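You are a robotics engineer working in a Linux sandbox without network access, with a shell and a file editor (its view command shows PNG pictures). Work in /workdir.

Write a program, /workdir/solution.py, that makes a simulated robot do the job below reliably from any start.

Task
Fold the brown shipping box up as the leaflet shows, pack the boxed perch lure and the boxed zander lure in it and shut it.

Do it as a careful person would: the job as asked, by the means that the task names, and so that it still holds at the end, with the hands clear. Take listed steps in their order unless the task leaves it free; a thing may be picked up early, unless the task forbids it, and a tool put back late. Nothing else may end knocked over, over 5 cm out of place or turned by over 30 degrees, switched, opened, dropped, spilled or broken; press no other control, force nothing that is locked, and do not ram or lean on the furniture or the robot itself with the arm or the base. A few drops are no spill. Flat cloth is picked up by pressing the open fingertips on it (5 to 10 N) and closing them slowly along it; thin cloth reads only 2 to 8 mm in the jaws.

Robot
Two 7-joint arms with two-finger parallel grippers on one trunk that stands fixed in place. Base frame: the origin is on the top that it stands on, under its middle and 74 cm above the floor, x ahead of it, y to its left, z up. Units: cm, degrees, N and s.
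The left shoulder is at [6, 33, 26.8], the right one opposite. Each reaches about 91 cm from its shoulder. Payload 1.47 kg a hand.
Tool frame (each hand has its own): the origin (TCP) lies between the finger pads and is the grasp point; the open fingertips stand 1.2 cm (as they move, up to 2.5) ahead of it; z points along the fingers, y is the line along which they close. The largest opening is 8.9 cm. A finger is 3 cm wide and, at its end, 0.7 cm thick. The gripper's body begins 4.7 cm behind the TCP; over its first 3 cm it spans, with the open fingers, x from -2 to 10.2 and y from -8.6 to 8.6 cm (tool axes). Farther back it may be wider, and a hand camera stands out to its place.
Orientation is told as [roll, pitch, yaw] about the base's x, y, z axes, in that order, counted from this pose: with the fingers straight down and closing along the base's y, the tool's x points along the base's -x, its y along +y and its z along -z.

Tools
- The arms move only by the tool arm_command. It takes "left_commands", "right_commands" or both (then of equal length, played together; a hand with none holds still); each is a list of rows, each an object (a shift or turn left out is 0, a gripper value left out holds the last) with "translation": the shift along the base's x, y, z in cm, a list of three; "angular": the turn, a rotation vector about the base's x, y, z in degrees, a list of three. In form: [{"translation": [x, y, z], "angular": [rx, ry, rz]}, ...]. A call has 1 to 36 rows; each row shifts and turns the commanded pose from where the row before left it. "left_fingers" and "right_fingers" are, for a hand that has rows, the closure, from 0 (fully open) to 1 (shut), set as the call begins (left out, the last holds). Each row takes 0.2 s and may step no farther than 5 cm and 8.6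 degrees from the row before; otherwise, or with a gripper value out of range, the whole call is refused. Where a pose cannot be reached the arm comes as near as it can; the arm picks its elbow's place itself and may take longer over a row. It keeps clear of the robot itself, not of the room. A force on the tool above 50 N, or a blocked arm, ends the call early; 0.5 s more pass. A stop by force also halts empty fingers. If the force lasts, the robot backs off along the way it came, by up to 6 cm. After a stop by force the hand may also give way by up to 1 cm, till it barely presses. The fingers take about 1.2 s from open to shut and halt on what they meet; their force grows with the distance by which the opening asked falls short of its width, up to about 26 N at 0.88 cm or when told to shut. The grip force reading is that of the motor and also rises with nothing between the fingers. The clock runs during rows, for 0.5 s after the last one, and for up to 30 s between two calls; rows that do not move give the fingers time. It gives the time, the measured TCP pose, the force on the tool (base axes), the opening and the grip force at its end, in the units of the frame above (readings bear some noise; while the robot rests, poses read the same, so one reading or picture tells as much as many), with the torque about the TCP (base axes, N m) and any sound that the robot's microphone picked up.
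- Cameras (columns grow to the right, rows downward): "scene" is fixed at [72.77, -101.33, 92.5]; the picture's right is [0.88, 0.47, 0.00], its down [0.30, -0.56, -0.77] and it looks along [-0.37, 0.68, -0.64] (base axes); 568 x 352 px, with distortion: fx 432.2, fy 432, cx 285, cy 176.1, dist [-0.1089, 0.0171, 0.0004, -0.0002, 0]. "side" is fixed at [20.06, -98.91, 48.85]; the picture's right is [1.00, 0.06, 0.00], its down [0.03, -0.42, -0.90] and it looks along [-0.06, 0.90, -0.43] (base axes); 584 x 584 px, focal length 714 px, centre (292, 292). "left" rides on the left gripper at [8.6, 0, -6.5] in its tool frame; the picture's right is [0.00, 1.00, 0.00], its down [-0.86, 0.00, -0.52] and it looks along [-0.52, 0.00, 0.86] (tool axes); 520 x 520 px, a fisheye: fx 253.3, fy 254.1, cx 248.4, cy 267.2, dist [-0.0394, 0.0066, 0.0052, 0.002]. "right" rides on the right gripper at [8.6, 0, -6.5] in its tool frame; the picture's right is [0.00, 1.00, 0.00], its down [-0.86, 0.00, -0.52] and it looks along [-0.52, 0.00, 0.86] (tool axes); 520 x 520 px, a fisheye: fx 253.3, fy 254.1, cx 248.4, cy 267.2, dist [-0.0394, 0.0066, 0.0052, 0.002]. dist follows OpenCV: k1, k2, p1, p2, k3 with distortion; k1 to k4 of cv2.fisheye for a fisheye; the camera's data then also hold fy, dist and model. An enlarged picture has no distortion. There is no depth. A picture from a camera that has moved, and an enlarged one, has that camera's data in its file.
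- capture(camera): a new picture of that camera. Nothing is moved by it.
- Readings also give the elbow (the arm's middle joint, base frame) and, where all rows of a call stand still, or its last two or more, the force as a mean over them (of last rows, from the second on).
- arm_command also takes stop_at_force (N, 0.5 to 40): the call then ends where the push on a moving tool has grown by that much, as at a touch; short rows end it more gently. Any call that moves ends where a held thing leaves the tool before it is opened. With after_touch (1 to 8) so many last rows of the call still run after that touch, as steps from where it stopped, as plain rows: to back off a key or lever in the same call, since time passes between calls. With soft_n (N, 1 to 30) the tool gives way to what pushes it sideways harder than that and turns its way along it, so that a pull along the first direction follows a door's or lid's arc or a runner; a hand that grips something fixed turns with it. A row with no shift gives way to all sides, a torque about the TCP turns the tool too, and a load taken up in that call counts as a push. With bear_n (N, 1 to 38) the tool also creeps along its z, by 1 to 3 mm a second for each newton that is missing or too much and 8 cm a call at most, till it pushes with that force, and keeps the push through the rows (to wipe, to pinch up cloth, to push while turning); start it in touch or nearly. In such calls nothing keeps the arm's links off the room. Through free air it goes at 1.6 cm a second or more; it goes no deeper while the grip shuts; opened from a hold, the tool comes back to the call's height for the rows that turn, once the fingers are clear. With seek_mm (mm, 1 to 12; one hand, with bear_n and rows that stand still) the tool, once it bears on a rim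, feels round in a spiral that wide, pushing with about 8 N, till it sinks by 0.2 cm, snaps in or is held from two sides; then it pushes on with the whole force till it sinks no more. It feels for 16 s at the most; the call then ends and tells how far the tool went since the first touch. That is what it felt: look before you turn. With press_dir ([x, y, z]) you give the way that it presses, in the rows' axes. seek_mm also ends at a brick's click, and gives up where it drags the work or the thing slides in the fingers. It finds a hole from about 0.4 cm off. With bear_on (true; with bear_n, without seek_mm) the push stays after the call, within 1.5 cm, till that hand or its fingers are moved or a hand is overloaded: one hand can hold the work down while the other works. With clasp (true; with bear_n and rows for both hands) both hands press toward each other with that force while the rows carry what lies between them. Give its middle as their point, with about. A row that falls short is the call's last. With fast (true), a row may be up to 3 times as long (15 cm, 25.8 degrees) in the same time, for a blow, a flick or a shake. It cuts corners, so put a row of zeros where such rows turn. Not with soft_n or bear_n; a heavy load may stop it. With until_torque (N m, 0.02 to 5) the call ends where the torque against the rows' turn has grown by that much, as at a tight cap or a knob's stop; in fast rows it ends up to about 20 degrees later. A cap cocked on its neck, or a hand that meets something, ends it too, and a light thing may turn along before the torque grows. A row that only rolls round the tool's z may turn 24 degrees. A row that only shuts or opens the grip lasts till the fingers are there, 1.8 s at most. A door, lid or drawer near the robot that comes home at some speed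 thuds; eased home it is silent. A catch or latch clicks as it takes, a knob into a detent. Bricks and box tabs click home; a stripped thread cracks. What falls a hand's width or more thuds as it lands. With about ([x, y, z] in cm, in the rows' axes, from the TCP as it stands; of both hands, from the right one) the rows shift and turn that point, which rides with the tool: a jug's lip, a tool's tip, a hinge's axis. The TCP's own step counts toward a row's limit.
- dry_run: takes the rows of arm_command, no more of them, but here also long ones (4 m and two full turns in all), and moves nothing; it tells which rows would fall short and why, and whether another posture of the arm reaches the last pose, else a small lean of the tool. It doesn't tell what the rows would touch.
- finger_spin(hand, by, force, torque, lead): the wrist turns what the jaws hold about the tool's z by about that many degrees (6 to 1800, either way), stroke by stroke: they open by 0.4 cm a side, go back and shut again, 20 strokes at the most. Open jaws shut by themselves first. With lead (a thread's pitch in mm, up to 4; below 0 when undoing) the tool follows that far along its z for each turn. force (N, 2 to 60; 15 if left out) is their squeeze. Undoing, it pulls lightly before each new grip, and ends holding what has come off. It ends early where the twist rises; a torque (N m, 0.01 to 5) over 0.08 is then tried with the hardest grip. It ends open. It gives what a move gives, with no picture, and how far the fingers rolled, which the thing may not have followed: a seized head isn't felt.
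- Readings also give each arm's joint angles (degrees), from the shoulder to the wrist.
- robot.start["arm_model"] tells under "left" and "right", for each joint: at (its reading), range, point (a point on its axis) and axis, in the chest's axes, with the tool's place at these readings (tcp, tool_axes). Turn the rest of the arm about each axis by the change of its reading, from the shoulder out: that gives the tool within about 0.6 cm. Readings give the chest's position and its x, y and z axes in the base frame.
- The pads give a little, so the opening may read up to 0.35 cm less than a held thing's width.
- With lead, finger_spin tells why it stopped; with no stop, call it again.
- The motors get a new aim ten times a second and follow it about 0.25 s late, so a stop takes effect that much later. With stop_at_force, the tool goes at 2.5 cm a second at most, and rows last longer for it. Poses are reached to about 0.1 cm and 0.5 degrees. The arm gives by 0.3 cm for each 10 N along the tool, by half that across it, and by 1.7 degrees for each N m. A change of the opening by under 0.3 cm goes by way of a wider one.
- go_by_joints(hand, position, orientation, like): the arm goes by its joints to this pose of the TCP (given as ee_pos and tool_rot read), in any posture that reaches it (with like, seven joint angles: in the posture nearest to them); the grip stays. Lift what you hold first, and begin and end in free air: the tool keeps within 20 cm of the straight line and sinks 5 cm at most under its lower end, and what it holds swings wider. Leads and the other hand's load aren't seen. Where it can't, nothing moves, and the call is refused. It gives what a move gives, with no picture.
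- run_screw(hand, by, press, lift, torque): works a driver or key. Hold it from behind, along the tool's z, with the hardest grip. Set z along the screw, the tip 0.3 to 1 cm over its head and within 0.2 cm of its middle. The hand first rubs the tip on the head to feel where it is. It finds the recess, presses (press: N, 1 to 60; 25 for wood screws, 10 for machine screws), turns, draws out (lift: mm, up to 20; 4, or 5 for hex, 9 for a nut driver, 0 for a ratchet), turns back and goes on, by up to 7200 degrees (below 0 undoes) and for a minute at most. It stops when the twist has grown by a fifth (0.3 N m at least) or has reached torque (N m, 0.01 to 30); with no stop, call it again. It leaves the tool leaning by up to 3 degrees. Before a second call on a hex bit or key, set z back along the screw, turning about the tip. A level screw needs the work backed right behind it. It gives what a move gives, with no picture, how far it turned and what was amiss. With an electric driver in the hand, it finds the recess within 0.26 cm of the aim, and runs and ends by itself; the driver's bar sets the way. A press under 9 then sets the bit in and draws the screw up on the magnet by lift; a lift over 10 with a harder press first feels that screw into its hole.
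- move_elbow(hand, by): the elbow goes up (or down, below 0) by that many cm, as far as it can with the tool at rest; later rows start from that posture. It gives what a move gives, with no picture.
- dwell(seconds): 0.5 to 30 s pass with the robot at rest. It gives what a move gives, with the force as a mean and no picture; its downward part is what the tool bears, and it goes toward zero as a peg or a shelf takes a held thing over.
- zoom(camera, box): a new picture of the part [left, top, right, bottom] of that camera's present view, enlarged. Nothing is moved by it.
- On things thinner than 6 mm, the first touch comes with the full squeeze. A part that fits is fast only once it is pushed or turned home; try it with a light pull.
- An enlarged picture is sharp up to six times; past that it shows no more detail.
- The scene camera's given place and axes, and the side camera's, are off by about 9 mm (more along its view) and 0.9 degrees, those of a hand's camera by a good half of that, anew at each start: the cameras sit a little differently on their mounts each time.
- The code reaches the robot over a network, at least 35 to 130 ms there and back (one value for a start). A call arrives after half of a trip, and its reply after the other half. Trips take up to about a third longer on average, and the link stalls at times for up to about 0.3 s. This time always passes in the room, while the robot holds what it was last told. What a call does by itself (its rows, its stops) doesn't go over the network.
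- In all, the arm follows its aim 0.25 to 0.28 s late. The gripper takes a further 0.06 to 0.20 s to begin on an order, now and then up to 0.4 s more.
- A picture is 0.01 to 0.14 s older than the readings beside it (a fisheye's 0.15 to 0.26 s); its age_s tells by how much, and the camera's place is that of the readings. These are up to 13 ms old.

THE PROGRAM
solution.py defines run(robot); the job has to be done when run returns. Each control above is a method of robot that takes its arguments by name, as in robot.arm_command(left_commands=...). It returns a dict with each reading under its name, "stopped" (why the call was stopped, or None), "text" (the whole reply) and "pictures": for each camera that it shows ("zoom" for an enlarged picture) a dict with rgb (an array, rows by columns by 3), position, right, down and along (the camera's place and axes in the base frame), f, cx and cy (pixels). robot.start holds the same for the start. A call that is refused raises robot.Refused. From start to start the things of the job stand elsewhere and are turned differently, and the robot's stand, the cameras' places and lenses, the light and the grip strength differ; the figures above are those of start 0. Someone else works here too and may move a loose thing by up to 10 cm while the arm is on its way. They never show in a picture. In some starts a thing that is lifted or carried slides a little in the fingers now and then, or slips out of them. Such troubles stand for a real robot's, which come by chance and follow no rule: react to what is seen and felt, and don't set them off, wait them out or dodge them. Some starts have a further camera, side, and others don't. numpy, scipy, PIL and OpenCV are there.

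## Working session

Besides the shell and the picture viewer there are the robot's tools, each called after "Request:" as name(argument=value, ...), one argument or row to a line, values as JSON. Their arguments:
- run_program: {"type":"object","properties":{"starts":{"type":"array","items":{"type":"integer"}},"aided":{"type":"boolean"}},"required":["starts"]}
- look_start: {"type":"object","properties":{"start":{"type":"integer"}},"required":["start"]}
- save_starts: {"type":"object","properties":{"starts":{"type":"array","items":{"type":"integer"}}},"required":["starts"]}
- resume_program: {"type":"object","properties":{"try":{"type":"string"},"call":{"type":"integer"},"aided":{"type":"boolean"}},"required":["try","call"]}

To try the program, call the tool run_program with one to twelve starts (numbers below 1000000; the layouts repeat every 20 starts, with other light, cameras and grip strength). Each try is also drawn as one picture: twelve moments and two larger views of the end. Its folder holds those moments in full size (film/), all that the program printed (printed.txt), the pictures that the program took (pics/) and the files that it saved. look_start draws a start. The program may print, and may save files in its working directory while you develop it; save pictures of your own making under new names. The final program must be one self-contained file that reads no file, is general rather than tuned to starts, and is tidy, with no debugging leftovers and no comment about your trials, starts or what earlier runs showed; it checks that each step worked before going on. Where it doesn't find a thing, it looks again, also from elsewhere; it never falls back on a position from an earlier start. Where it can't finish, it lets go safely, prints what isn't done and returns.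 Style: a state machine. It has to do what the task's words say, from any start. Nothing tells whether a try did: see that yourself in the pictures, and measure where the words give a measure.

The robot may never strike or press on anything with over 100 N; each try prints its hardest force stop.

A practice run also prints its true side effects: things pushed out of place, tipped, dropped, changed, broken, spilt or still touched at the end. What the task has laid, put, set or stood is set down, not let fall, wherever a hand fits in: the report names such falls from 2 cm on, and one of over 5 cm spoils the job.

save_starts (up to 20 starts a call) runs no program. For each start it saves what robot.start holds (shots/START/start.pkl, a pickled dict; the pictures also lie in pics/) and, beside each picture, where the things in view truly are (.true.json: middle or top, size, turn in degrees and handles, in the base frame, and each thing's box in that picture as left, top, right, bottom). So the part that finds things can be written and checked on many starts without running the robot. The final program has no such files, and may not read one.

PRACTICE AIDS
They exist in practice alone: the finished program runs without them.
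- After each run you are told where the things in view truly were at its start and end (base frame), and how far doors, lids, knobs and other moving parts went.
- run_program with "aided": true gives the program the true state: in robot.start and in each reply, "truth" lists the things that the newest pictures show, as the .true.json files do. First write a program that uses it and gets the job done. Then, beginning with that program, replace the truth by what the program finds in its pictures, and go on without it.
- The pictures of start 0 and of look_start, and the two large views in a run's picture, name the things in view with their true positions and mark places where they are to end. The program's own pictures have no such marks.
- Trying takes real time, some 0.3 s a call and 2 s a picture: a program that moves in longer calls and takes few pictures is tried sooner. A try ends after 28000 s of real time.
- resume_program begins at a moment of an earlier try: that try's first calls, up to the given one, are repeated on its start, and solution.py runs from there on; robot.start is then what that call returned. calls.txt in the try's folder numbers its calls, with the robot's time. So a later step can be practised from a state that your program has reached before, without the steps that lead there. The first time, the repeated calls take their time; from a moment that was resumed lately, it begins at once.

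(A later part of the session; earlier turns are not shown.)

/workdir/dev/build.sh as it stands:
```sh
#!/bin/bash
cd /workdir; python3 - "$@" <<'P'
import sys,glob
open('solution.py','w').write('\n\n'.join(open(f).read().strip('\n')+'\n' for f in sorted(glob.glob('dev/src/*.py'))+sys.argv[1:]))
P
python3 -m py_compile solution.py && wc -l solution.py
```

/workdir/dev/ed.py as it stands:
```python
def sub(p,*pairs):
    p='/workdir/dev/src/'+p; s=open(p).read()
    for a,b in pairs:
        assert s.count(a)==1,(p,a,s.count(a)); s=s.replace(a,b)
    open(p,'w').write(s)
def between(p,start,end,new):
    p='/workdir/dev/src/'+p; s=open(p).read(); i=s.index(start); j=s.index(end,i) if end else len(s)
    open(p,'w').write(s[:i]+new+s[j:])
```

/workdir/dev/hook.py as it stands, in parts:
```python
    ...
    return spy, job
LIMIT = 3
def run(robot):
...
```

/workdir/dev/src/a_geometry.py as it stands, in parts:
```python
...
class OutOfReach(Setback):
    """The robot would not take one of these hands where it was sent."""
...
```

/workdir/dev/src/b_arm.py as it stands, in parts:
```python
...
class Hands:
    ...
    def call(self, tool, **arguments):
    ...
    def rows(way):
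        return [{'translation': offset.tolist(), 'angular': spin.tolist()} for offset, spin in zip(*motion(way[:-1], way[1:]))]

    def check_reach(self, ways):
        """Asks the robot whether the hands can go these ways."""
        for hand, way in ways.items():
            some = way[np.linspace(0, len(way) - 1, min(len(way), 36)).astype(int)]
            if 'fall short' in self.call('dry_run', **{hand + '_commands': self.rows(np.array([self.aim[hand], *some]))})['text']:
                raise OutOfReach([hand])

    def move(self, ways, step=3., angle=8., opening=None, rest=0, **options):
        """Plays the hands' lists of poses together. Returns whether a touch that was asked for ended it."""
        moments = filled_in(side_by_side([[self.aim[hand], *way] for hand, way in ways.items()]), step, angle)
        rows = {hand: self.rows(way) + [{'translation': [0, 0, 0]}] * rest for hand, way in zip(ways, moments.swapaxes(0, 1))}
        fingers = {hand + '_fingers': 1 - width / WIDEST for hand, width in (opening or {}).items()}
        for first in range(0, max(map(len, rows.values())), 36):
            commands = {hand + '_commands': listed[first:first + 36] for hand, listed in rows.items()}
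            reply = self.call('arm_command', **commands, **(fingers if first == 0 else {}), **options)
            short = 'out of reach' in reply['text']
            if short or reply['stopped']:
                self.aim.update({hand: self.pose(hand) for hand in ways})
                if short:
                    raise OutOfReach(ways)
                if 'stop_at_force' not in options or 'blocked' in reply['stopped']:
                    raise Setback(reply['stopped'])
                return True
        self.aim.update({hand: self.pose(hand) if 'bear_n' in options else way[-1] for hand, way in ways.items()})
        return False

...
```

```bash
cd /workdir/dev; python3 - <<'E'
from ed import *
between('b_arm.py',"        for hand, way in ways.items():\n            some","    def move(self",'''        some = {hand: way[np.linspace(0, len(way) - 1, min(len(way), 36)).astype(int)] for hand, way in ways.items()}
        reply = self.call('dry_run', **{hand + '_commands': self.rows(np.array([self.aim[hand], *way])) for hand, way in some.items()})
        short = [hand for hand in ways if f'{hand} hand would fall short' in reply['text']]
        if short:
            raise OutOfReach(short)

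''')
sub('../hook.py',("LIMIT = 3","LIMIT = 5"))
E
cd ..; dev/build.sh dev/hook.py; (cd dev; timeout 1500 python3 dry.py 6 7 8 9 11 12 13 > ../tmp/dry_a.txt 2>&1 &) ;  (cd dev; timeout 1500 python3 dry.py 14 16 17 19 18 3 > ../tmp/dry_b.txt 2>&1 &)
```

```text
1839 solution.py
```

Request:
run_program(
  starts=[15,0,10,5],
  aided=true,
)

```text
start 15: the program ran to its end; ended at 923 s after 373 calls; force stops 0; side effects: none; picture: runs/053_start15/film.png
truly, at the start (base frame, cm): brown shipping box middle [33.1, 11.2, 0.2], turned 95.0 degrees; boxed perch lure middle [35.6, 51.5, 1.9], turned 107.0 degrees; brown shipping box inside top [33.0, 11.2, 0.3], turned 95.0 degrees; boxed zander lure middle [27.4, 48.9, 1.9], turned 107.0 degrees; brown shipping box left front ear middle [43.4, -0.4, 0.2], turned to -0.0 degrees (shut 90.0, open 0.0); order board middle [28.2, 49.1, 0.6], turned 107.0 degrees; brown shipping box wall top middle [46.2, 12.3, 0.2], turned to -0.0 degrees (shut 90.0, open 0.0); brown shipping box front wall middle [42.8, 12.0, 0.2], turned to -0.0 degrees (shut 90.0, open 0.0); brown shipping box inner wall middle [49.5, 12.6, 0.2], turned to -0.0 degrees (shut 90.0, open 0.0); brown shipping box left side middle [34.2, -1.2, 0.2], turned to -0.0 degrees (shut 90.0, open 0.0); brown shipping box right front ear middle [41.3, 24.4, 0.2], turned to -0.0 degrees (shut 90.0, open 0.0); boxed roach lure middle [19.2, 46.3, 1.9], turned 107.0 degrees; brown shipping box right side middle [32.1, 23.6, 0.2], turned to -0.0 degrees (shut 90.0, open 0.0); brown shipping box left back ear middle [25.0, -2.0, 0.2], turned to 0.0 degrees (shut 90.0, open 0.0); brown shipping box back wall middle [23.4, 10.3, 0.2],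 turned to -0.0 degrees (shut 90.0, open 0.0); brown shipping box right back ear middle [22.8, 22.8, 0.2], turned to 0.0 degrees (shut 90.0, open 0.0)
truly, at the end (base frame, cm): brown shipping box middle [36.2, -12.2, 0.2], turned 5.0 degrees; boxed perch lure middle [35.6, 51.5, 1.9], turned 107.0 degrees; brown shipping box inside top [36.2, -12.0, 0.3], turned 5.0 degrees; boxed zander lure middle [27.4, 48.9, 1.9], turned 107.0 degrees; brown shipping box inner wall middle [37.1, -23.5, 6.2], turned to 41.1 degrees (shut 90.0, open 0.0); brown shipping box left back ear middle [29.0, -6.0, 3.4], turned to 82.4 degrees (shut 90.0, open 0.0); brown shipping box wall top middle [37.2, -24.4, 3.1], turned to 44.4 degrees (shut 90.0, open 0.0); brown shipping box right front ear middle [43.3, -18.1, 3.3], turned to 86.4 degrees (shut 90.0, open 0.0); brown shipping box front wall middle [36.9, -21.6, 1.5], turned to 25.5 degrees (shut 90.0, open 0.0); brown shipping box left front ear middle [30.0, -19.2, 3.4], turned to 86.9 degrees (shut 90.0, open 0.0); brown shipping box left side middle [26.6, -12.9, 3.2], turned to 85.4 degrees (shut 90.0, open 0.0); brown shipping box right back ear middle [42.2, -5.1, 3.3], turned to 85.2 degrees (shut 90.0, open 0.0); brown shipping box back wall middle [35.4, -2.5, 0.2], turned to 0.1 degrees (shut 90.0, open 0.0); brown shipping box right side middle [45.7, -11.4, 3.2], turned to 88.2 degrees (shut 90.0, open 0.0); brown shipping box lid middle [34.7, 6.7, 0.2], turned to -0.1 degrees (shut 90.0, open 0.0); brown shipping box left lid wing middle [23.5, 6.1, 0.2], turned to 0.2 degrees (shut 90.0, open 0.0)
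truly, parts that move: brown shipping box left front ear turns from 90 (shut) to 0 (open) degrees: -0 at the start, -37.1 to 151.4 on the way, 86.9 at the end; brown shipping box wall top turns from 90 (shut) to 0 (open) degrees: -0 at the start, -0 to 98 on the way, 44.4 at the end; brown shipping box front wall turns from 90 (shut) to 0 (open) degrees: -0 at the start, -0.1 to 90.5 on the way, 25.5 at the end; brown shipping box inner wall turns from 90 (shut) to 0 (open) degrees: -0 at the start, -0 to 94 on the way, 41.1 at the end; brown shipping box left side turns from 90 (shut) to 0 (open) degrees: -0 at the start, -0 to 149.3 on the way, 85.4 at the end; brown shipping box right front ear turns from 90 (shut) to 0 (open) degrees: -0 at the start, -49.9 to 150.3 on the way, 86.4 at the end; brown shipping box right side turns from 90 (shut) to 0 (open) degrees: -0 at the start, -0 to 152.6 on the way, 88.2 at the end; brown shipping box left back ear turns from 90 (shut) to 0 (open) degrees: 0 at the start, -37 to 149.1 on the way, 82.4 at the end
6 lfe=-16 ls=85 rbe=-24 rfe=-24 rs=87
Done: raise the right side.
61 PLAY fold_ear fold the left front ear in [0] right .! at [33.4 11.1 94.9] score 6.5 cpu 20
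    measure lfe 86/87 | [33.6 11.2 95. ] lbe=-16 lfe=87 ls=86 rbe=-24 rfe=-24 rs=87
Done: fold the left front ear in.
82 PLAY fold_ear fold the right front ear in [0] left .. at [33.4 11.1 94.7] score 4.7 cpu 28
    measure rfe 85/87 | [33.8 11.2 95. ] lbe=-16 lfe=87 ls=86 rbe=-24 rfe=87 rs=88
Done: fold the right front ear in.
104 PLAY fold_ear fold the left back ear in [2] right .. at [33.5 11.1 95.1] score 2.6 cpu 35
    measure lbe 90/86 | [33.9 11.2 95. ] lbe=86 lfe=87 ls=86 rbe=-24 rfe=85 rs=87
Done: fold the left back ear in.
127 PLAY slide_box   right .. at [33.9 11.2 95. ] score 7.4 cpu 93
143 PLAY fold_ear fold the right back ear in [0] left .. at [ 38.8  -6.2 364.9] score 6.6 cpu 94
    measure rbe 86/86 | [39.  -5.9  5. ] lbe=86 lfe=87 ls=86 rbe=86 rfe=85 rs=88
Done: fold the right back ear in.
165 PLAY fold_front fold the front wall [0] right .. at [ 38.8  -5.9 364.9] score 7.1 cpu 98
    measure fw 40/41 iw 2/42 | [39.2 -6.7  3. ] fw=41 iw=42 lbe=82 lfe=87 ls=86 rbe=86 rfe=87 rs=88 wt=45
Not done yet: fold the front wall.
196 PLAY fold_front fold the front wall [0] right .. at [ 39.3  -6.7 362.9] score 8.8 cpu 105
    measure fw 25/26 iw -7/41 | [39.4 -6.8  2. ] fw=26 iw=41 lbe=82 lfe=87 ls=86 rbe=85 rfe=87 rs=88 wt=44
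Not done yet: fold the front wall.
230 PLAY slide_box   left .. at [ 39.4  -6.8 362.4] score 8.2 cpu 161
246 PLAY fold_front fold the front wall [0] right .. at [ 38.8 -15.2 365. ] score 7.5 cpu 163
    measure fw 24/26 iw -6/41 | [ 39.3 -15.4   5. ] fw=26 iw=41 lbe=82 lfe=87 ls=86 rbe=85 rfe=87 rs=88 wt=44
Not done yet: fold the front wall.
281 PLAY fold_front fold the front wall [0] right .. at [ 39.3 -15.4 364.7] score 8.3 cpu 174
    measure fw 22/26 iw 2/41 | [ 39.6 -15.7   4. ] fw=26 iw=41 lbe=82 lfe=87 ls=86 rbe=85 rfe=86 rs=88 wt=44
Not done yet: fold the front wall.
315 PLAY slide_box   left .. at [ 39.5 -15.7 364.3] score 8.3 cpu 186
332 PLAY fold_front fold the front wall [0] right .. at [ 35.7 -11.9 364.8] score 7.7 cpu 190
    measure fw 24/26 iw -6/41 | [ 36.2 -12.2   5. ] fw=26 iw=41 lbe=82 lfe=87 ls=85 rbe=85 rfe=86 rs=88 wt=44
Not done yet: fold the front wall.
Cannot go on: dev limit.
Not done: fold the front wall; crease the right wing; crease the left wing; crease the flap; raise the back wall; pack the perch lure; pack the zander lure; shut the lid.

start 0: the program ran to its end; ended at 102 s after 57 calls; force stops 1, the hardest at 52 N; side effects: none; picture: runs/053_start0/film.png
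truly, at the start (base frame, cm): brown shipping box middle [17.8, -16.6, 0.2], turned 180.0 degrees; boxed perch lure middle [24.7, 21.2, 1.9], turned 1.0 degrees; brown shipping box inside top [17.8, -16.7, 0.3], turned 180.0 degrees; boxed zander lure middle [24.5, 29.8, 1.9], turned 1.0 degrees; brown shipping box left front ear middle [30.3, -7.3, 0.2], turned to -0.0 degrees (shut 90.0, open 0.0); brown shipping box left side middle [30.2, -16.6, 0.2], turned to -0.0 degrees (shut 90.0, open 0.0); brown shipping box left back ear middle [30.2, -25.9, 0.2], turned to 0.0 degrees (shut 90.0, open 0.0); brown shipping box front wall middle [17.8, -6.8, 0.2], turned to -0.0 degrees (shut 90.0, open 0.0); brown shipping box wall top middle [17.8, -3.5, 0.2], turned to 0.0 degrees (shut 90.0, open 0.0); brown shipping box inner wall middle [17.8, -0.1, 0.2], turned to 0.0 degrees (shut 90.0, open 0.0); brown shipping box back wall middle [17.8, -26.3, 0.2], turned to -0.0 degrees (shut 90.0, open 0.0); boxed roach lure middle [24.4, 38.4, 1.9], turned 1.0 degrees; brown shipping box left lid wing middle [28.9, -35.8, 0.2], turned to 0.0 degrees (shut 90.0, open 0.0); order board middle [24.6, 29.0, 0.6], turned 1.0 degrees; brown shipping box right front ear middle [5.4, -7.3, 0.2], turned to -0.0 degrees (shut 90.0, open 0.0); brown shipping box lid middle [17.7, -35.5, 0.2], turned to -0.0 degrees (shut 90.0, open 0.0)
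truly, at the end (base frame, cm): brown shipping box middle [17.0, -16.9, 0.2], turned -180.0 degrees; boxed perch lure middle [24.7, 21.2, 1.9], turned 1.0 degrees; brown shipping box inside top [17.0, -17.0, 0.3], turned -180.0 degrees; boxed zander lure middle [24.5, 29.8, 1.9], turned 1.0 degrees; brown shipping box left side middle [28.2, -16.8, 2.6], turned to 53.0 degrees (shut 90.0, open 0.0); brown shipping box left back ear middle [28.3, -26.1, 2.6], turned to 0.2 degrees (shut 90.0, open 0.0); brown shipping box left front ear middle [28.2, -7.5, 2.6], turned to 0.0 degrees (shut 90.0, open 0.0); brown shipping box front wall middle [16.9, -7.1, 0.2], turned to -0.0 degrees (shut 90.0, open 0.0); brown shipping box right side middle [4.5, -17.0, 0.2], turned to 0.1 degrees (shut 90.0, open 0.0); brown shipping box back wall middle [17.1, -26.6, 0.2], turned to 0.0 degrees (shut 90.0, open 0.0); brown shipping box wall top middle [16.9, -3.8, 0.2], turned to 0.0 degrees (shut 90.0, open 0.0); brown shipping box right front ear middle [4.5, -7.7, 0.2], turned to 0.0 degrees (shut 90.0, open 0.0); brown shipping box right back ear middle [4.6, -26.2, 0.2], turned to 0.1 degrees (shut 90.0, open 0.0); brown shipping box inner wall middle [16.9, -0.4, 0.2], turned to 0.0 degrees (shut 90.0, open 0.0); brown shipping box left lid wing middle [28.3, -36.0, 0.2], turned to 0.0 degrees (shut 90.0, open 0.0); brown shipping box lid middle [17.1, -35.8, 0.2], turned to -0.0 degrees (shut 90.0, open 0.0)
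truly, parts that move: brown shipping box left front ear turns from 90 (shut) to 0 (open) degrees: -0 at the start, -0 to -0 on the way, 0 at the end; brown shipping box left side turns from 90 (shut) to 0 (open) degrees: -0 at the start, -0 to 98.5 on the way, 53 at the end; brown shipping box left back ear turns from 90 (shut) to 0 (open) degrees: 0 at the start, 0 to 0.2 on the way, 0.2 at the end; brown shipping box front wall turns from 90 (shut) to 0 (open) degrees: -0 at the start, -0 to -0 on the way, -0 at the end; brown shipping box wall top turns from 90 (shut) to 0 (open) degrees: 0 at the start, 0 to 0 on the way, 0 at the end; brown shipping box inner wall turns from 90 (shut) to 0 (open) degrees: 0 at the start, 0 to 0 on the way, 0 at the end; brown shipping box back wall turns from 90 (shut) to 0 (open) degrees: -0 at the start, -0 to 0.1 on the way, 0 at the end; brown shipping box left lid wing turns from 90 (shut) to 0 (open) degrees: 0 at the start, 0 to 0 on the way, 0 at the end
14 PLAY crease raise the left side [4] right !. at [ 17.7 -16.7 180.1] score 1.0 cpu 10
Setback: stopped in row 14 (right hand): the force on the tool passed its limit at 52 N (the readings are from after the stop); the commanded pose is now the measured one.
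Setback: the right hand cannot go there.
Setback: the right hand cannot go there.
Setback: the right hand cannot go there.
Setback: the right hand cannot go there.
    measure ls 53/53 | [  17.   -16.9 -180. ] ls=53
Not done yet: raise the left side.
Cannot go on: dev limit.
Not done: raise the right side; raise the left side; fold the right front ear in; fold the right back ear in; fold the left front ear in; fold the left back ear in; fold the front wall; crease the right wing; crease the left wing; crease the flap; raise the back wall; pack the perch lure; pack the zander lure; shut the lid.

start 10: the program ran to its end; ended at 903 s after 374 calls; force stops 1, the hardest at 50 N; side effects: none; picture: runs/053_start10/film.png
truly, at the start (base frame, cm): brown shipping box middle [8.3, 15.3, 0.2], turned 92.0 degrees; boxed perch lure middle [17.6, 53.5, 1.9], turned 84.0 degrees; brown shipping box inside top [8.1, 15.3, 0.3], turned 92.0 degrees; boxed zander lure middle [9.0, 54.3, 1.9], turned 84.0 degrees; boxed roach lure middle [0.5, 55.2, 1.9], turned 84.0 degrees; order board middle [9.8, 54.3, 0.6], turned 84.0 degrees; brown shipping box inner wall middle [24.7, 15.8, 0.2], turned to -0.0 degrees (shut 90.0, open 0.0); brown shipping box left front ear middle [17.9, 3.1, 0.2], turned to -0.0 degrees (shut 90.0, open 0.0); brown shipping box wall top middle [21.4, 15.7, 0.2], turned to -0.0 degrees (shut 90.0, open 0.0); brown shipping box front wall middle [18.0, 15.6, 0.2], turned to -0.0 degrees (shut 90.0, open 0.0); brown shipping box left side middle [8.7, 2.8, 0.2], turned to -0.0 degrees (shut 90.0, open 0.0); brown shipping box right front ear middle [17.1, 28.0, 0.2], turned to -0.0 degrees (shut 90.0, open 0.0)
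truly, at the end (base frame, cm): brown shipping box middle [24.7, 3.5, 0.2], turned -178.0 degrees; boxed perch lure middle [17.6, 53.5, 1.9], turned 84.0 degrees; brown shipping box inside top [24.7, 3.4, 0.3], turned -178.0 degrees; boxed zander lure middle [9.0, 54.3, 1.9], turned 84.0 degrees; brown shipping box inner wall middle [24.2, 14.9, 6.3], turned to 39.9 degrees (shut 90.0, open 0.0); brown shipping box left back ear middle [31.6, -2.8, 3.4], turned to 84.1 degrees (shut 90.0, open 0.0); brown shipping box wall top middle [24.2, 15.8, 3.2], turned to 44.4 degrees (shut 90.0, open 0.0); brown shipping box right front ear middle [17.8, 9.7, 3.3], turned to 87.4 degrees (shut 90.0, open 0.0); brown shipping box front wall middle [24.3, 13.0, 1.5], turned to 26.0 degrees (shut 90.0, open 0.0); brown shipping box left front ear middle [31.0, 10.3, 3.4], turned to 85.7 degrees (shut 90.0, open 0.0); brown shipping box right back ear middle [18.3, -3.3, 3.3], turned to 85.6 degrees (shut 90.0, open 0.0); brown shipping box left side middle [34.2, 3.9, 3.2], turned to 87.0 degrees (shut 90.0, open 0.0); brown shipping box back wall middle [25.0, -6.2, 0.2], turned to 0.0 degrees (shut 90.0, open 0.0); brown shipping box right side middle [15.1, 3.2, 3.2], turned to 87.1 degrees (shut 90.0, open 0.0); brown shipping box lid middle [25.4, -15.4, 0.2], turned to -0.1 degrees (shut 90.0, open 0.0); brown shipping box left lid wing middle [36.6, -15.3, 0.2], turned to 0.1 degrees (shut 90.0, open 0.0)
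truly, parts that move: brown shipping box inner wall turns from 90 (shut) to 0 (open) degrees: -0 at the start, -0 to 91.9 on the way, 39.9 at the end; brown shipping box left front ear turns from 90 (shut) to 0 (open) degrees: -0 at the start, -42.4 to 149.5 on the way, 85.7 at the end; brown shipping box wall top turns from 90 (shut) to 0 (open) degrees: -0 at the start, -0 to 98 on the way, 44.4 at the end; brown shipping box front wall turns from 90 (shut) to 0 (open) degrees: -0 at the start, -0 to 90.5 on the way, 26 at the end; brown shipping box left side turns from 90 (shut) to 0 (open) degrees: -0 at the start, -0 to 150.5 on the way, 87 at the end; brown shipping box right front ear turns from 90 (shut) to 0 (open) degrees: -0 at the start, -45.2 to 152.1 on the way, 87.4 at the end; brown shipping box right side turns from 90 (shut) to 0 (open) degrees: -0 at the start, -0 to 151.3 on the way, 87.1 at the end; brown shipping box back wall turns from 90 (shut) to 0 (open) degrees: -0 at the start, -0.1 to 0.2 on the way, 0 at the end
ore 5.2 cpu 38
    measure ls 87/86 | [22.2 12.5 92. ] lbe=-20 lfe=-20 ls=86 rbe=-21 rfe=-21 rs=86
Done: raise the left side.
90 PLAY fold_ear fold the left front ear in [0] right .! at [22.  12.6 92.1] score 5.9 cpu 44
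    measure lfe 82/86 | [22.3 12.5 92. ] lbe=-20 lfe=86 ls=87 rbe=-21 rfe=-21 rs=86
Done: fold the left front ear in.
111 PLAY fold_ear fold the right front ear in [1] left !. at [22.1 12.5 91.7] score 4.4 cpu 50
    measure rfe 86/88 | [22.4 12.7 92. ] lbe=-20 lfe=86 ls=86 rbe=-21 rfe=88 rs=87
Done: fold the right front ear in.
132 PLAY slide_box   right .. at [22.2 12.7 92.2] score 6.3 cpu 70
150 PLAY fold_ear fold the right back ear in [1] right .. at [ 21.    5.9 241.9] score 4.9 cpu 77
    measure rbe 86/86 | [  21.     5.9 -118. ] lbe=-20 lfe=86 ls=86 rbe=86 rfe=87 rs=88
Done: fold the right back ear in.
172 PLAY fold_ear fold the left back ear in [0] left !. at [ 21.2   6.  241.9] score -0.7 cpu 86
    measure lbe 86/86 | [  21.1    6.1 -118. ] lbe=86 lfe=86 ls=87 rbe=86 rfe=87 rs=87
Done: fold the left back ear in.
194 PLAY slide_box   right .. at [ 21.2   6.2 241.9] score 6.8 cpu 108
211 PLAY fold_front fold the front wall [0] left !. at [ 23.8  12.2 172. ] score 3.1 cpu 113
    measure fw 8/0 iw 90/0 | [ 24.3  12.6 172. ] lbe=84 lfe=86 ls=87 rbe=86 rfe=87 rs=87
Not done yet: fold the front wall.
243 PLAY fold_front fold the front wall [0] left !. at [ 24.3  12.6 172.1] score 4.8 cpu 125
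Setback: stopped in row 2 (right hand): the force on the tool passed its limit at 50 N (the readings are from after the stop); the commanded pose is now the measured one.
    measure fw 42/41 iw -3/42 | [ 24.9  13.8 170. ] fw=41 iw=42 lbe=84 lfe=86 ls=87 rbe=86 rfe=88 rs=87 wt=46
Not done yet: fold the front wall.
279 PLAY slide_box   right .. at [ 25.   13.9 169.7] score 7.2 cpu 147
297 PLAY fold_front fold the front wall [0] left !. at [ 23.8   3.2 181.4] score 1.3 cpu 152
    measure fw 19/26 iw 9/40 | [  24.3    3.2 -178. ] fw=26 iw=40 lbe=84 lfe=86 ls=87 rbe=86 rfe=88 rs=87 wt=44
Not done yet: fold the front wall.
334 PLAY fold_front fold the front wall [0] left !. at [ 24.3   3.4 181.7] score 3.5 cpu 163
    measure fw 23/26 iw -2/40 | [  24.7    3.5 -178. ] fw=26 iw=40 lbe=84 lfe=86 ls=87 rbe=86 rfe=87 rs=87 wt=44
Not done yet: fold the front wall.
Cannot go on: dev limit.
Not done: fold the front wall; crease the right wing; crease the left wing; crease the flap; raise the back wall; pack the perch lure; pack the zander lure; shut the lid.

start 5: the program ran to its end; ended at 284 s after 122 calls; force stops 3, the hardest at 50 N; side effects: none; picture: runs/053_start5/film.png
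truly, at the start (base frame, cm): brown shipping box middle [9.3, -15.2, 0.2], turned -4.0 degrees; boxed perch lure middle [10.5, -51.1, 1.9], turned -87.0 degrees; brown shipping box inside top [9.3, -15.0, 0.3], turned -4.0 degrees; boxed zander lure middle [19.1, -50.7, 1.9], turned -87.0 degrees; shipping box leaflet middle [52.6, -19.9, 13.3], turned -91.0 degrees; order board middle [18.3, -50.7, 0.6], turned -87.0 degrees; brown shipping box right back ear middle [22.3, -6.8, 0.2], turned to 0.0 degrees (shut 90.0, open 0.0); boxed roach lure middle [27.7, -50.2, 1.9], turned -87.0 degrees; brown shipping box right lid wing middle [21.7, 3.3, 0.2], turned to 0.0 degrees (shut 90.0, open 0.0); brown shipping box right side middle [21.7, -16.0, 0.2], turned to -0.0 degrees (shut 90.0, open 0.0); brown shipping box inner wall middle [8.2, -31.6, 0.2], turned to 0.0 degrees (shut 90.0, open 0.0); brown shipping box right front ear middle [21.1, -25.3, 0.2], turned to -0.0 degrees (shut 90.0, open 0.0); brown shipping box wall top middle [8.4, -28.3, 0.2], turned to 0.0 degrees (shut 90.0, open 0.0)
truly, at the end (base frame, cm): brown shipping box middle [31.0, 19.5, 0.2], turned -67.0 degrees; boxed perch lure middle [10.5, -51.1, 1.9], turned -87.0 degrees; brown shipping box inside top [31.2, 19.6, 0.3], turned -67.0 degrees; boxed zander lure middle [19.1, -50.7, 1.9], turned -87.0 degrees; brown shipping box right back ear middle [43.6, 13.5, 3.0], turned to -1.8 degrees (shut 90.0, open 0.0); brown shipping box right side middle [35.0, 10.0, 3.1], turned to 72.7 degrees (shut 90.0, open 0.0); brown shipping box back wall middle [40.0, 23.3, 0.2], turned to -0.0 degrees (shut 90.0, open 0.0); brown shipping box right lid wing middle [53.1, 16.7, 0.2], turned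 to 0.7 degrees (shut 90.0, open 0.0); brown shipping box lid middle [48.5, 26.9, 0.2], turned to 0.1 degrees (shut 90.0, open 0.0); brown shipping box front wall middle [22.1, 15.8, 0.2], turned to 0.2 degrees (shut 90.0, open 0.0); brown shipping box wall top middle [18.9, 14.5, 0.2], turned to 0.8 degrees (shut 90.0, open 0.0); brown shipping box left back ear middle [34.8, 34.6, 0.3], turned to 1.1 degrees (shut 90.0, open 0.0); brown shipping box left side middle [26.2, 31.0, 0.2], turned to 0.9 degrees (shut 90.0, open 0.0); jerkbait leaflet middle [53.9, 66.0, 35.3], turned -90.0 degrees; brown shipping box lid flap middle [56.5, 30.3, 0.2], turned to -0.2 degrees (shut 90.0, open 0.0); brown shipping box inner wall middle [15.9, 13.2, 0.3], turned to 0.9 degrees (shut 90.0, open 0.0)
truly, parts that move: brown shipping box right back ear turns from 90 (shut) to 0 (open) degrees: 0 at the start, -33.4 to 0.1 on the way, -1.8 at the end; brown shipping box right lid wing turns from 90 (shut) to 0 (open) degrees: 0 at the start, 0 to 0.7 on the way, 0.7 at the end; brown shipping box right side turns from 90 (shut) to 0 (open) degrees: -0 at the start, -0 to 146.9 on the way, 72.7 at the end; brown shipping box inner wall turns from 90 (shut) to 0 (open) degrees: 0 at the start, 0 to 0.9 on the way, 0.9 at the end; brown shipping box right front ear turns from 90 (shut) to 0 (open) degrees: -0 at the start, -27.9 to -0 on the way, -10.1 at the end; brown shipping box wall top turns from 90 (shut) to 0 (open) degrees: 0 at the start, 0 to 0.8 on the way, 0.8 at the end; brown shipping box lid flap turns from 90 (shut) to 0 (open) degrees: -0 at the start, -0.2 to -0 on the way, -0.2 at the end; brown shipping box lid turns from 90 (shut) to 0 (open) degrees: -0 at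 the start, -0 to 4.4 on the way, 0.1 at the end
11 PLAY drag_blank   left .. at [  9.2 -15.1 356.2] score 2.1 cpu 22
27 PLAY drag_blank   left .. at [ 18.6 -11.3 367.1] score 7.6 cpu 36
41 PLAY drag_blank   right .. at [ 24.2  -1.6 369.7] score 8.0 cpu 47
58 PLAY crease raise the right side [4] left .. at [ 24.6   7.1 370.3] score 4.7 cpu 51
    measure rs 84/84 | [24.6  7.2 10. ] rbe=-12 rfe=-12 rs=84
Done: raise the right side.
83 PLAY slide_box   right .. at [ 24.7   7.3 370.5] score 6.5 cpu 73
Setback: stopped in row 19 (right hand): the force on the tool passed its limit at 50 N (the readings are from after the stop); the commanded pose is now the measured one.
99 PLAY crease raise the left side [5] left !. at [ 30.5  19.5 292. ] score 4.7 cpu 80
Setback: stopped (left hand): the force on the tool passed its limit at 50 N (the readings are from after the stop); the commanded pose is now the measured one.
    measure ls 0/1 | [ 31.   19.5 -67. ] rbe=-2 rfe=-10 rs=73
Not done yet: raise the left side.
109 PLAY crease raise the left side [5] left !. at [ 31.2  19.5 292.8] score 4.8 cpu 86
Setback: stopped (left hand): the force on the tool passed its limit at 50 N (the readings are from after the stop); the commanded pose is now the measured one.
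    measure ls 0/1 | [ 31.   19.5 -67. ] rbe=-2 rfe=-10 rs=73
Not done yet: raise the left side.
Cannot go on: dev limit.
Not done: raise the left side; fold the right front ear in; fold the right back ear in; fold the left front ear in; fold the left back ear in; fold the front wall; crease the right wing; crease the left wing; crease the flap; raise the back wall; pack the perch lure; pack the zander lure; shut the lid.
```

```bash
cat /workdir/tmp/dry_[ab].txt | cut -c1-600
```

```text
6 cpu 305s robot 577s calls 191 pics 70 rs:l <<Setback: no free way was found for the arms.>> <<Not done yet: raise the right side.>> rs:l <<Setback: no free way was found for the arms.>> <<Not done yet: raise the right side.>> DRAG:l(33,-6,73) rs:l! ls:r! rfei:l! lfei:r! rbei:l!! SLIDE:l(39,-3,163) lbei:r fw:l! f:r! lw:r rw:l! <<Cannot go on: there is no place for the box where the arms can do the next step.>> <<Not done: raise the back wall; pack the perch lure; pack the zander lure; shut the lid.>> 
     {}
7 cpu 99s robot 774s calls 261 pics 87 rs:l ls:r! lfei:r! rfei:l! SLIDE:l(33,-9,-146) lbei:r rbei:r! fw:l f:r lw:l SLIDE:r(36,0,174) rw:l bw:r pick:l! pl:l pick:l! zl:l l:r <<The box is folded, packed and shut.>> 
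     {'own': (-0.4, 'fold the front wall', True)}
8 cpu 114s robot 818s calls 282 pics 91 ls:l! SLIDE:l(27,-12,-14) rs:r rfei:r! SLIDE:l(30,0,-154) lbei:r lfei:l! rbei:r! fw:l! f:r lw:r SLIDE:r(33,6,176) rw:l bw:r pick:l! pl:l pick:l! zl:l l:r <<The box is folded, packed and shut.>> 
     {}
9 cpu 82s robot 760s calls 262 pics 87 ls:r rs:l lfei:r SLIDE:r!(36,-27,-24) lbei:l! rbei:r rfei:r fw:r! f:l rw:r lw:l! SLIDE:r!(39,-18,-34) bw:l! pick:r pl:r pick:r zl:r l:l! <<The box is folded, packed and shut.>> 
     {}
11 cpu 96s robot 783s calls 271 pics 87 ls:r rs:l!! lfei:r SLIDE:r(39,-12,-1) rfei:r rbei:l SLIDE:r(36,-12,-21) lbei:l fw:r! f:l rw:r lw:l bw:l! pick:l! pl:l pick:l! zl:l l:l! <<The box is folded, packed and shut.>> 
     {}
12 cpu 138s robot 790s calls 275 pics 91 rs:l SLIDE:l(39,-18,-172) ls:r lbei:r lfei:l rbei:r! SLIDE:l(33,-18,-22) rfei:r! fw:r! rw:r lw:l f:l SLIDE:l(42,-12,-22) bw:l! pick:l pl:l pick:l zl:l l:l <<The box is folded, packed and shut.>> 
     {'own': (-0.7, 'raise the right side', True)}
13 cpu 92s robot 832s calls 295 pics 95 DRAG:l(18,-6,14) rs:l! SLIDE:l(36,27,24) ls:r rbei:l lfei:r! rfei:l SLIDE:r(36,12,-36) lbei:l! fw:r f:l lw:l SLIDE:r(27,9,-6) rw:l bw:l pick:r! pl:r pick:r! zl:r l:l <<The box is folded, packed and shut.>> 
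     {'own': (-1.2, 'fold the front wall', True)}
14 cpu 116s robot 822s calls 287 pics 91 ls:l! SLIDE:l!(24,9,-104) rs:r rbei:r lbei:l! SLIDE:r(27,0,136) lfei:r rfei:l! fw:l lw:r! SLIDE:r(27,9,-4) rw:l f:l! bw:l pick:l! pl:l pick:l! zl:l! l:l <<The box is folded, packed and shut.>> 
     {}
16 cpu 7s robot 14s calls 5 pics 4 <<Cannot go on: there is no place for the box where the arms can do the next step.>> <<Not done: raise the right side; raise the left side; fold the right front ear in; fold the right back ear in; fold the left front ear in; fold the left back ear in; fold the front wall; crease the right wing; crease the left wing; crease the flap; raise the back wall; pack the perch lure; pack the zander lure; shut the lid.>> 
     {}
17 cpu 130s robot 773s calls 262 pics 87 ls:r SLIDE:l(39,-12,10) rs:r rfei:r rbei:l lfei:r! SLIDE:r!(39,6,180) lbei:r fw:l f:r lw:r rw:l! bw:r pick:l pl:l pick:l! zl:l l:r <<The box is folded, packed and shut.>> 
     {}
19 cpu 114s robot 792s calls 273 pics 91 DRAG:r(27,9,70) ls:r rs:l lfei:r rfei:l SLIDE:r(30,-3,-20) rbei:l SLIDE:r(33,6,-180) lbei:r fw:l! lw:r rw:l f:r bw:r pick:l! pl:l pick:l! zl:l l:r <<The box is folded, packed and shut.>> 
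     {}
18 cpu 121s robot 882s calls 319 pics 103 ls:r! SLIDE:l!(18,9,-87) SLIDE:l!(24,9,-27) rs:r! rbei:l! rfei:r!! SLIDE:l(18,12,-117) SLIDE:r(24,3,-177) lfei:l! lbei:r!! fw:l!! lw:r f:r!! SLIDE:l!(18,15,-97) SLIDE:r(24,6,-7) rw:l bw:l pick:l! pl:l pick:l! zl:l! l:l <<The box is folded, packed and shut.>> 
     {}
3 cpu 96s robot 845s calls 288 pics 95 ls:r SLIDE:l(33,-15,-30) rs:r rbei:r lbei:l! rfei:r! SLIDE:l(27,-12,-150) lfei:l! fw:l!! f:r lw:l SLIDE:l(33,-18,0) rw:l SLIDE:l(27,-9,-180) bw:r pick:l pl:l pick:l! zl:l l:r <<The box is folded, packed and shut.>> 
     {}
```

```bash
cd /workdir; ls runs | tail -8; wc -l dev/src/*.py
```

```text
050_start10
050_start5
051_start15
052_start15
053_start0
053_start10
053_start15
053_start5
  138 dev/src/a_geometry.py
  240 dev/src/b_arm.py
   90 dev/src/c_room.py
  115 dev/src/d_things.py
  267 dev/src/e_sight.py
   46 dev/src/f_survey.py
  300 dev/src/g_recipes.py
  261 dev/src/h_planner.py
  279 dev/src/i_job.py
 1736 total
```

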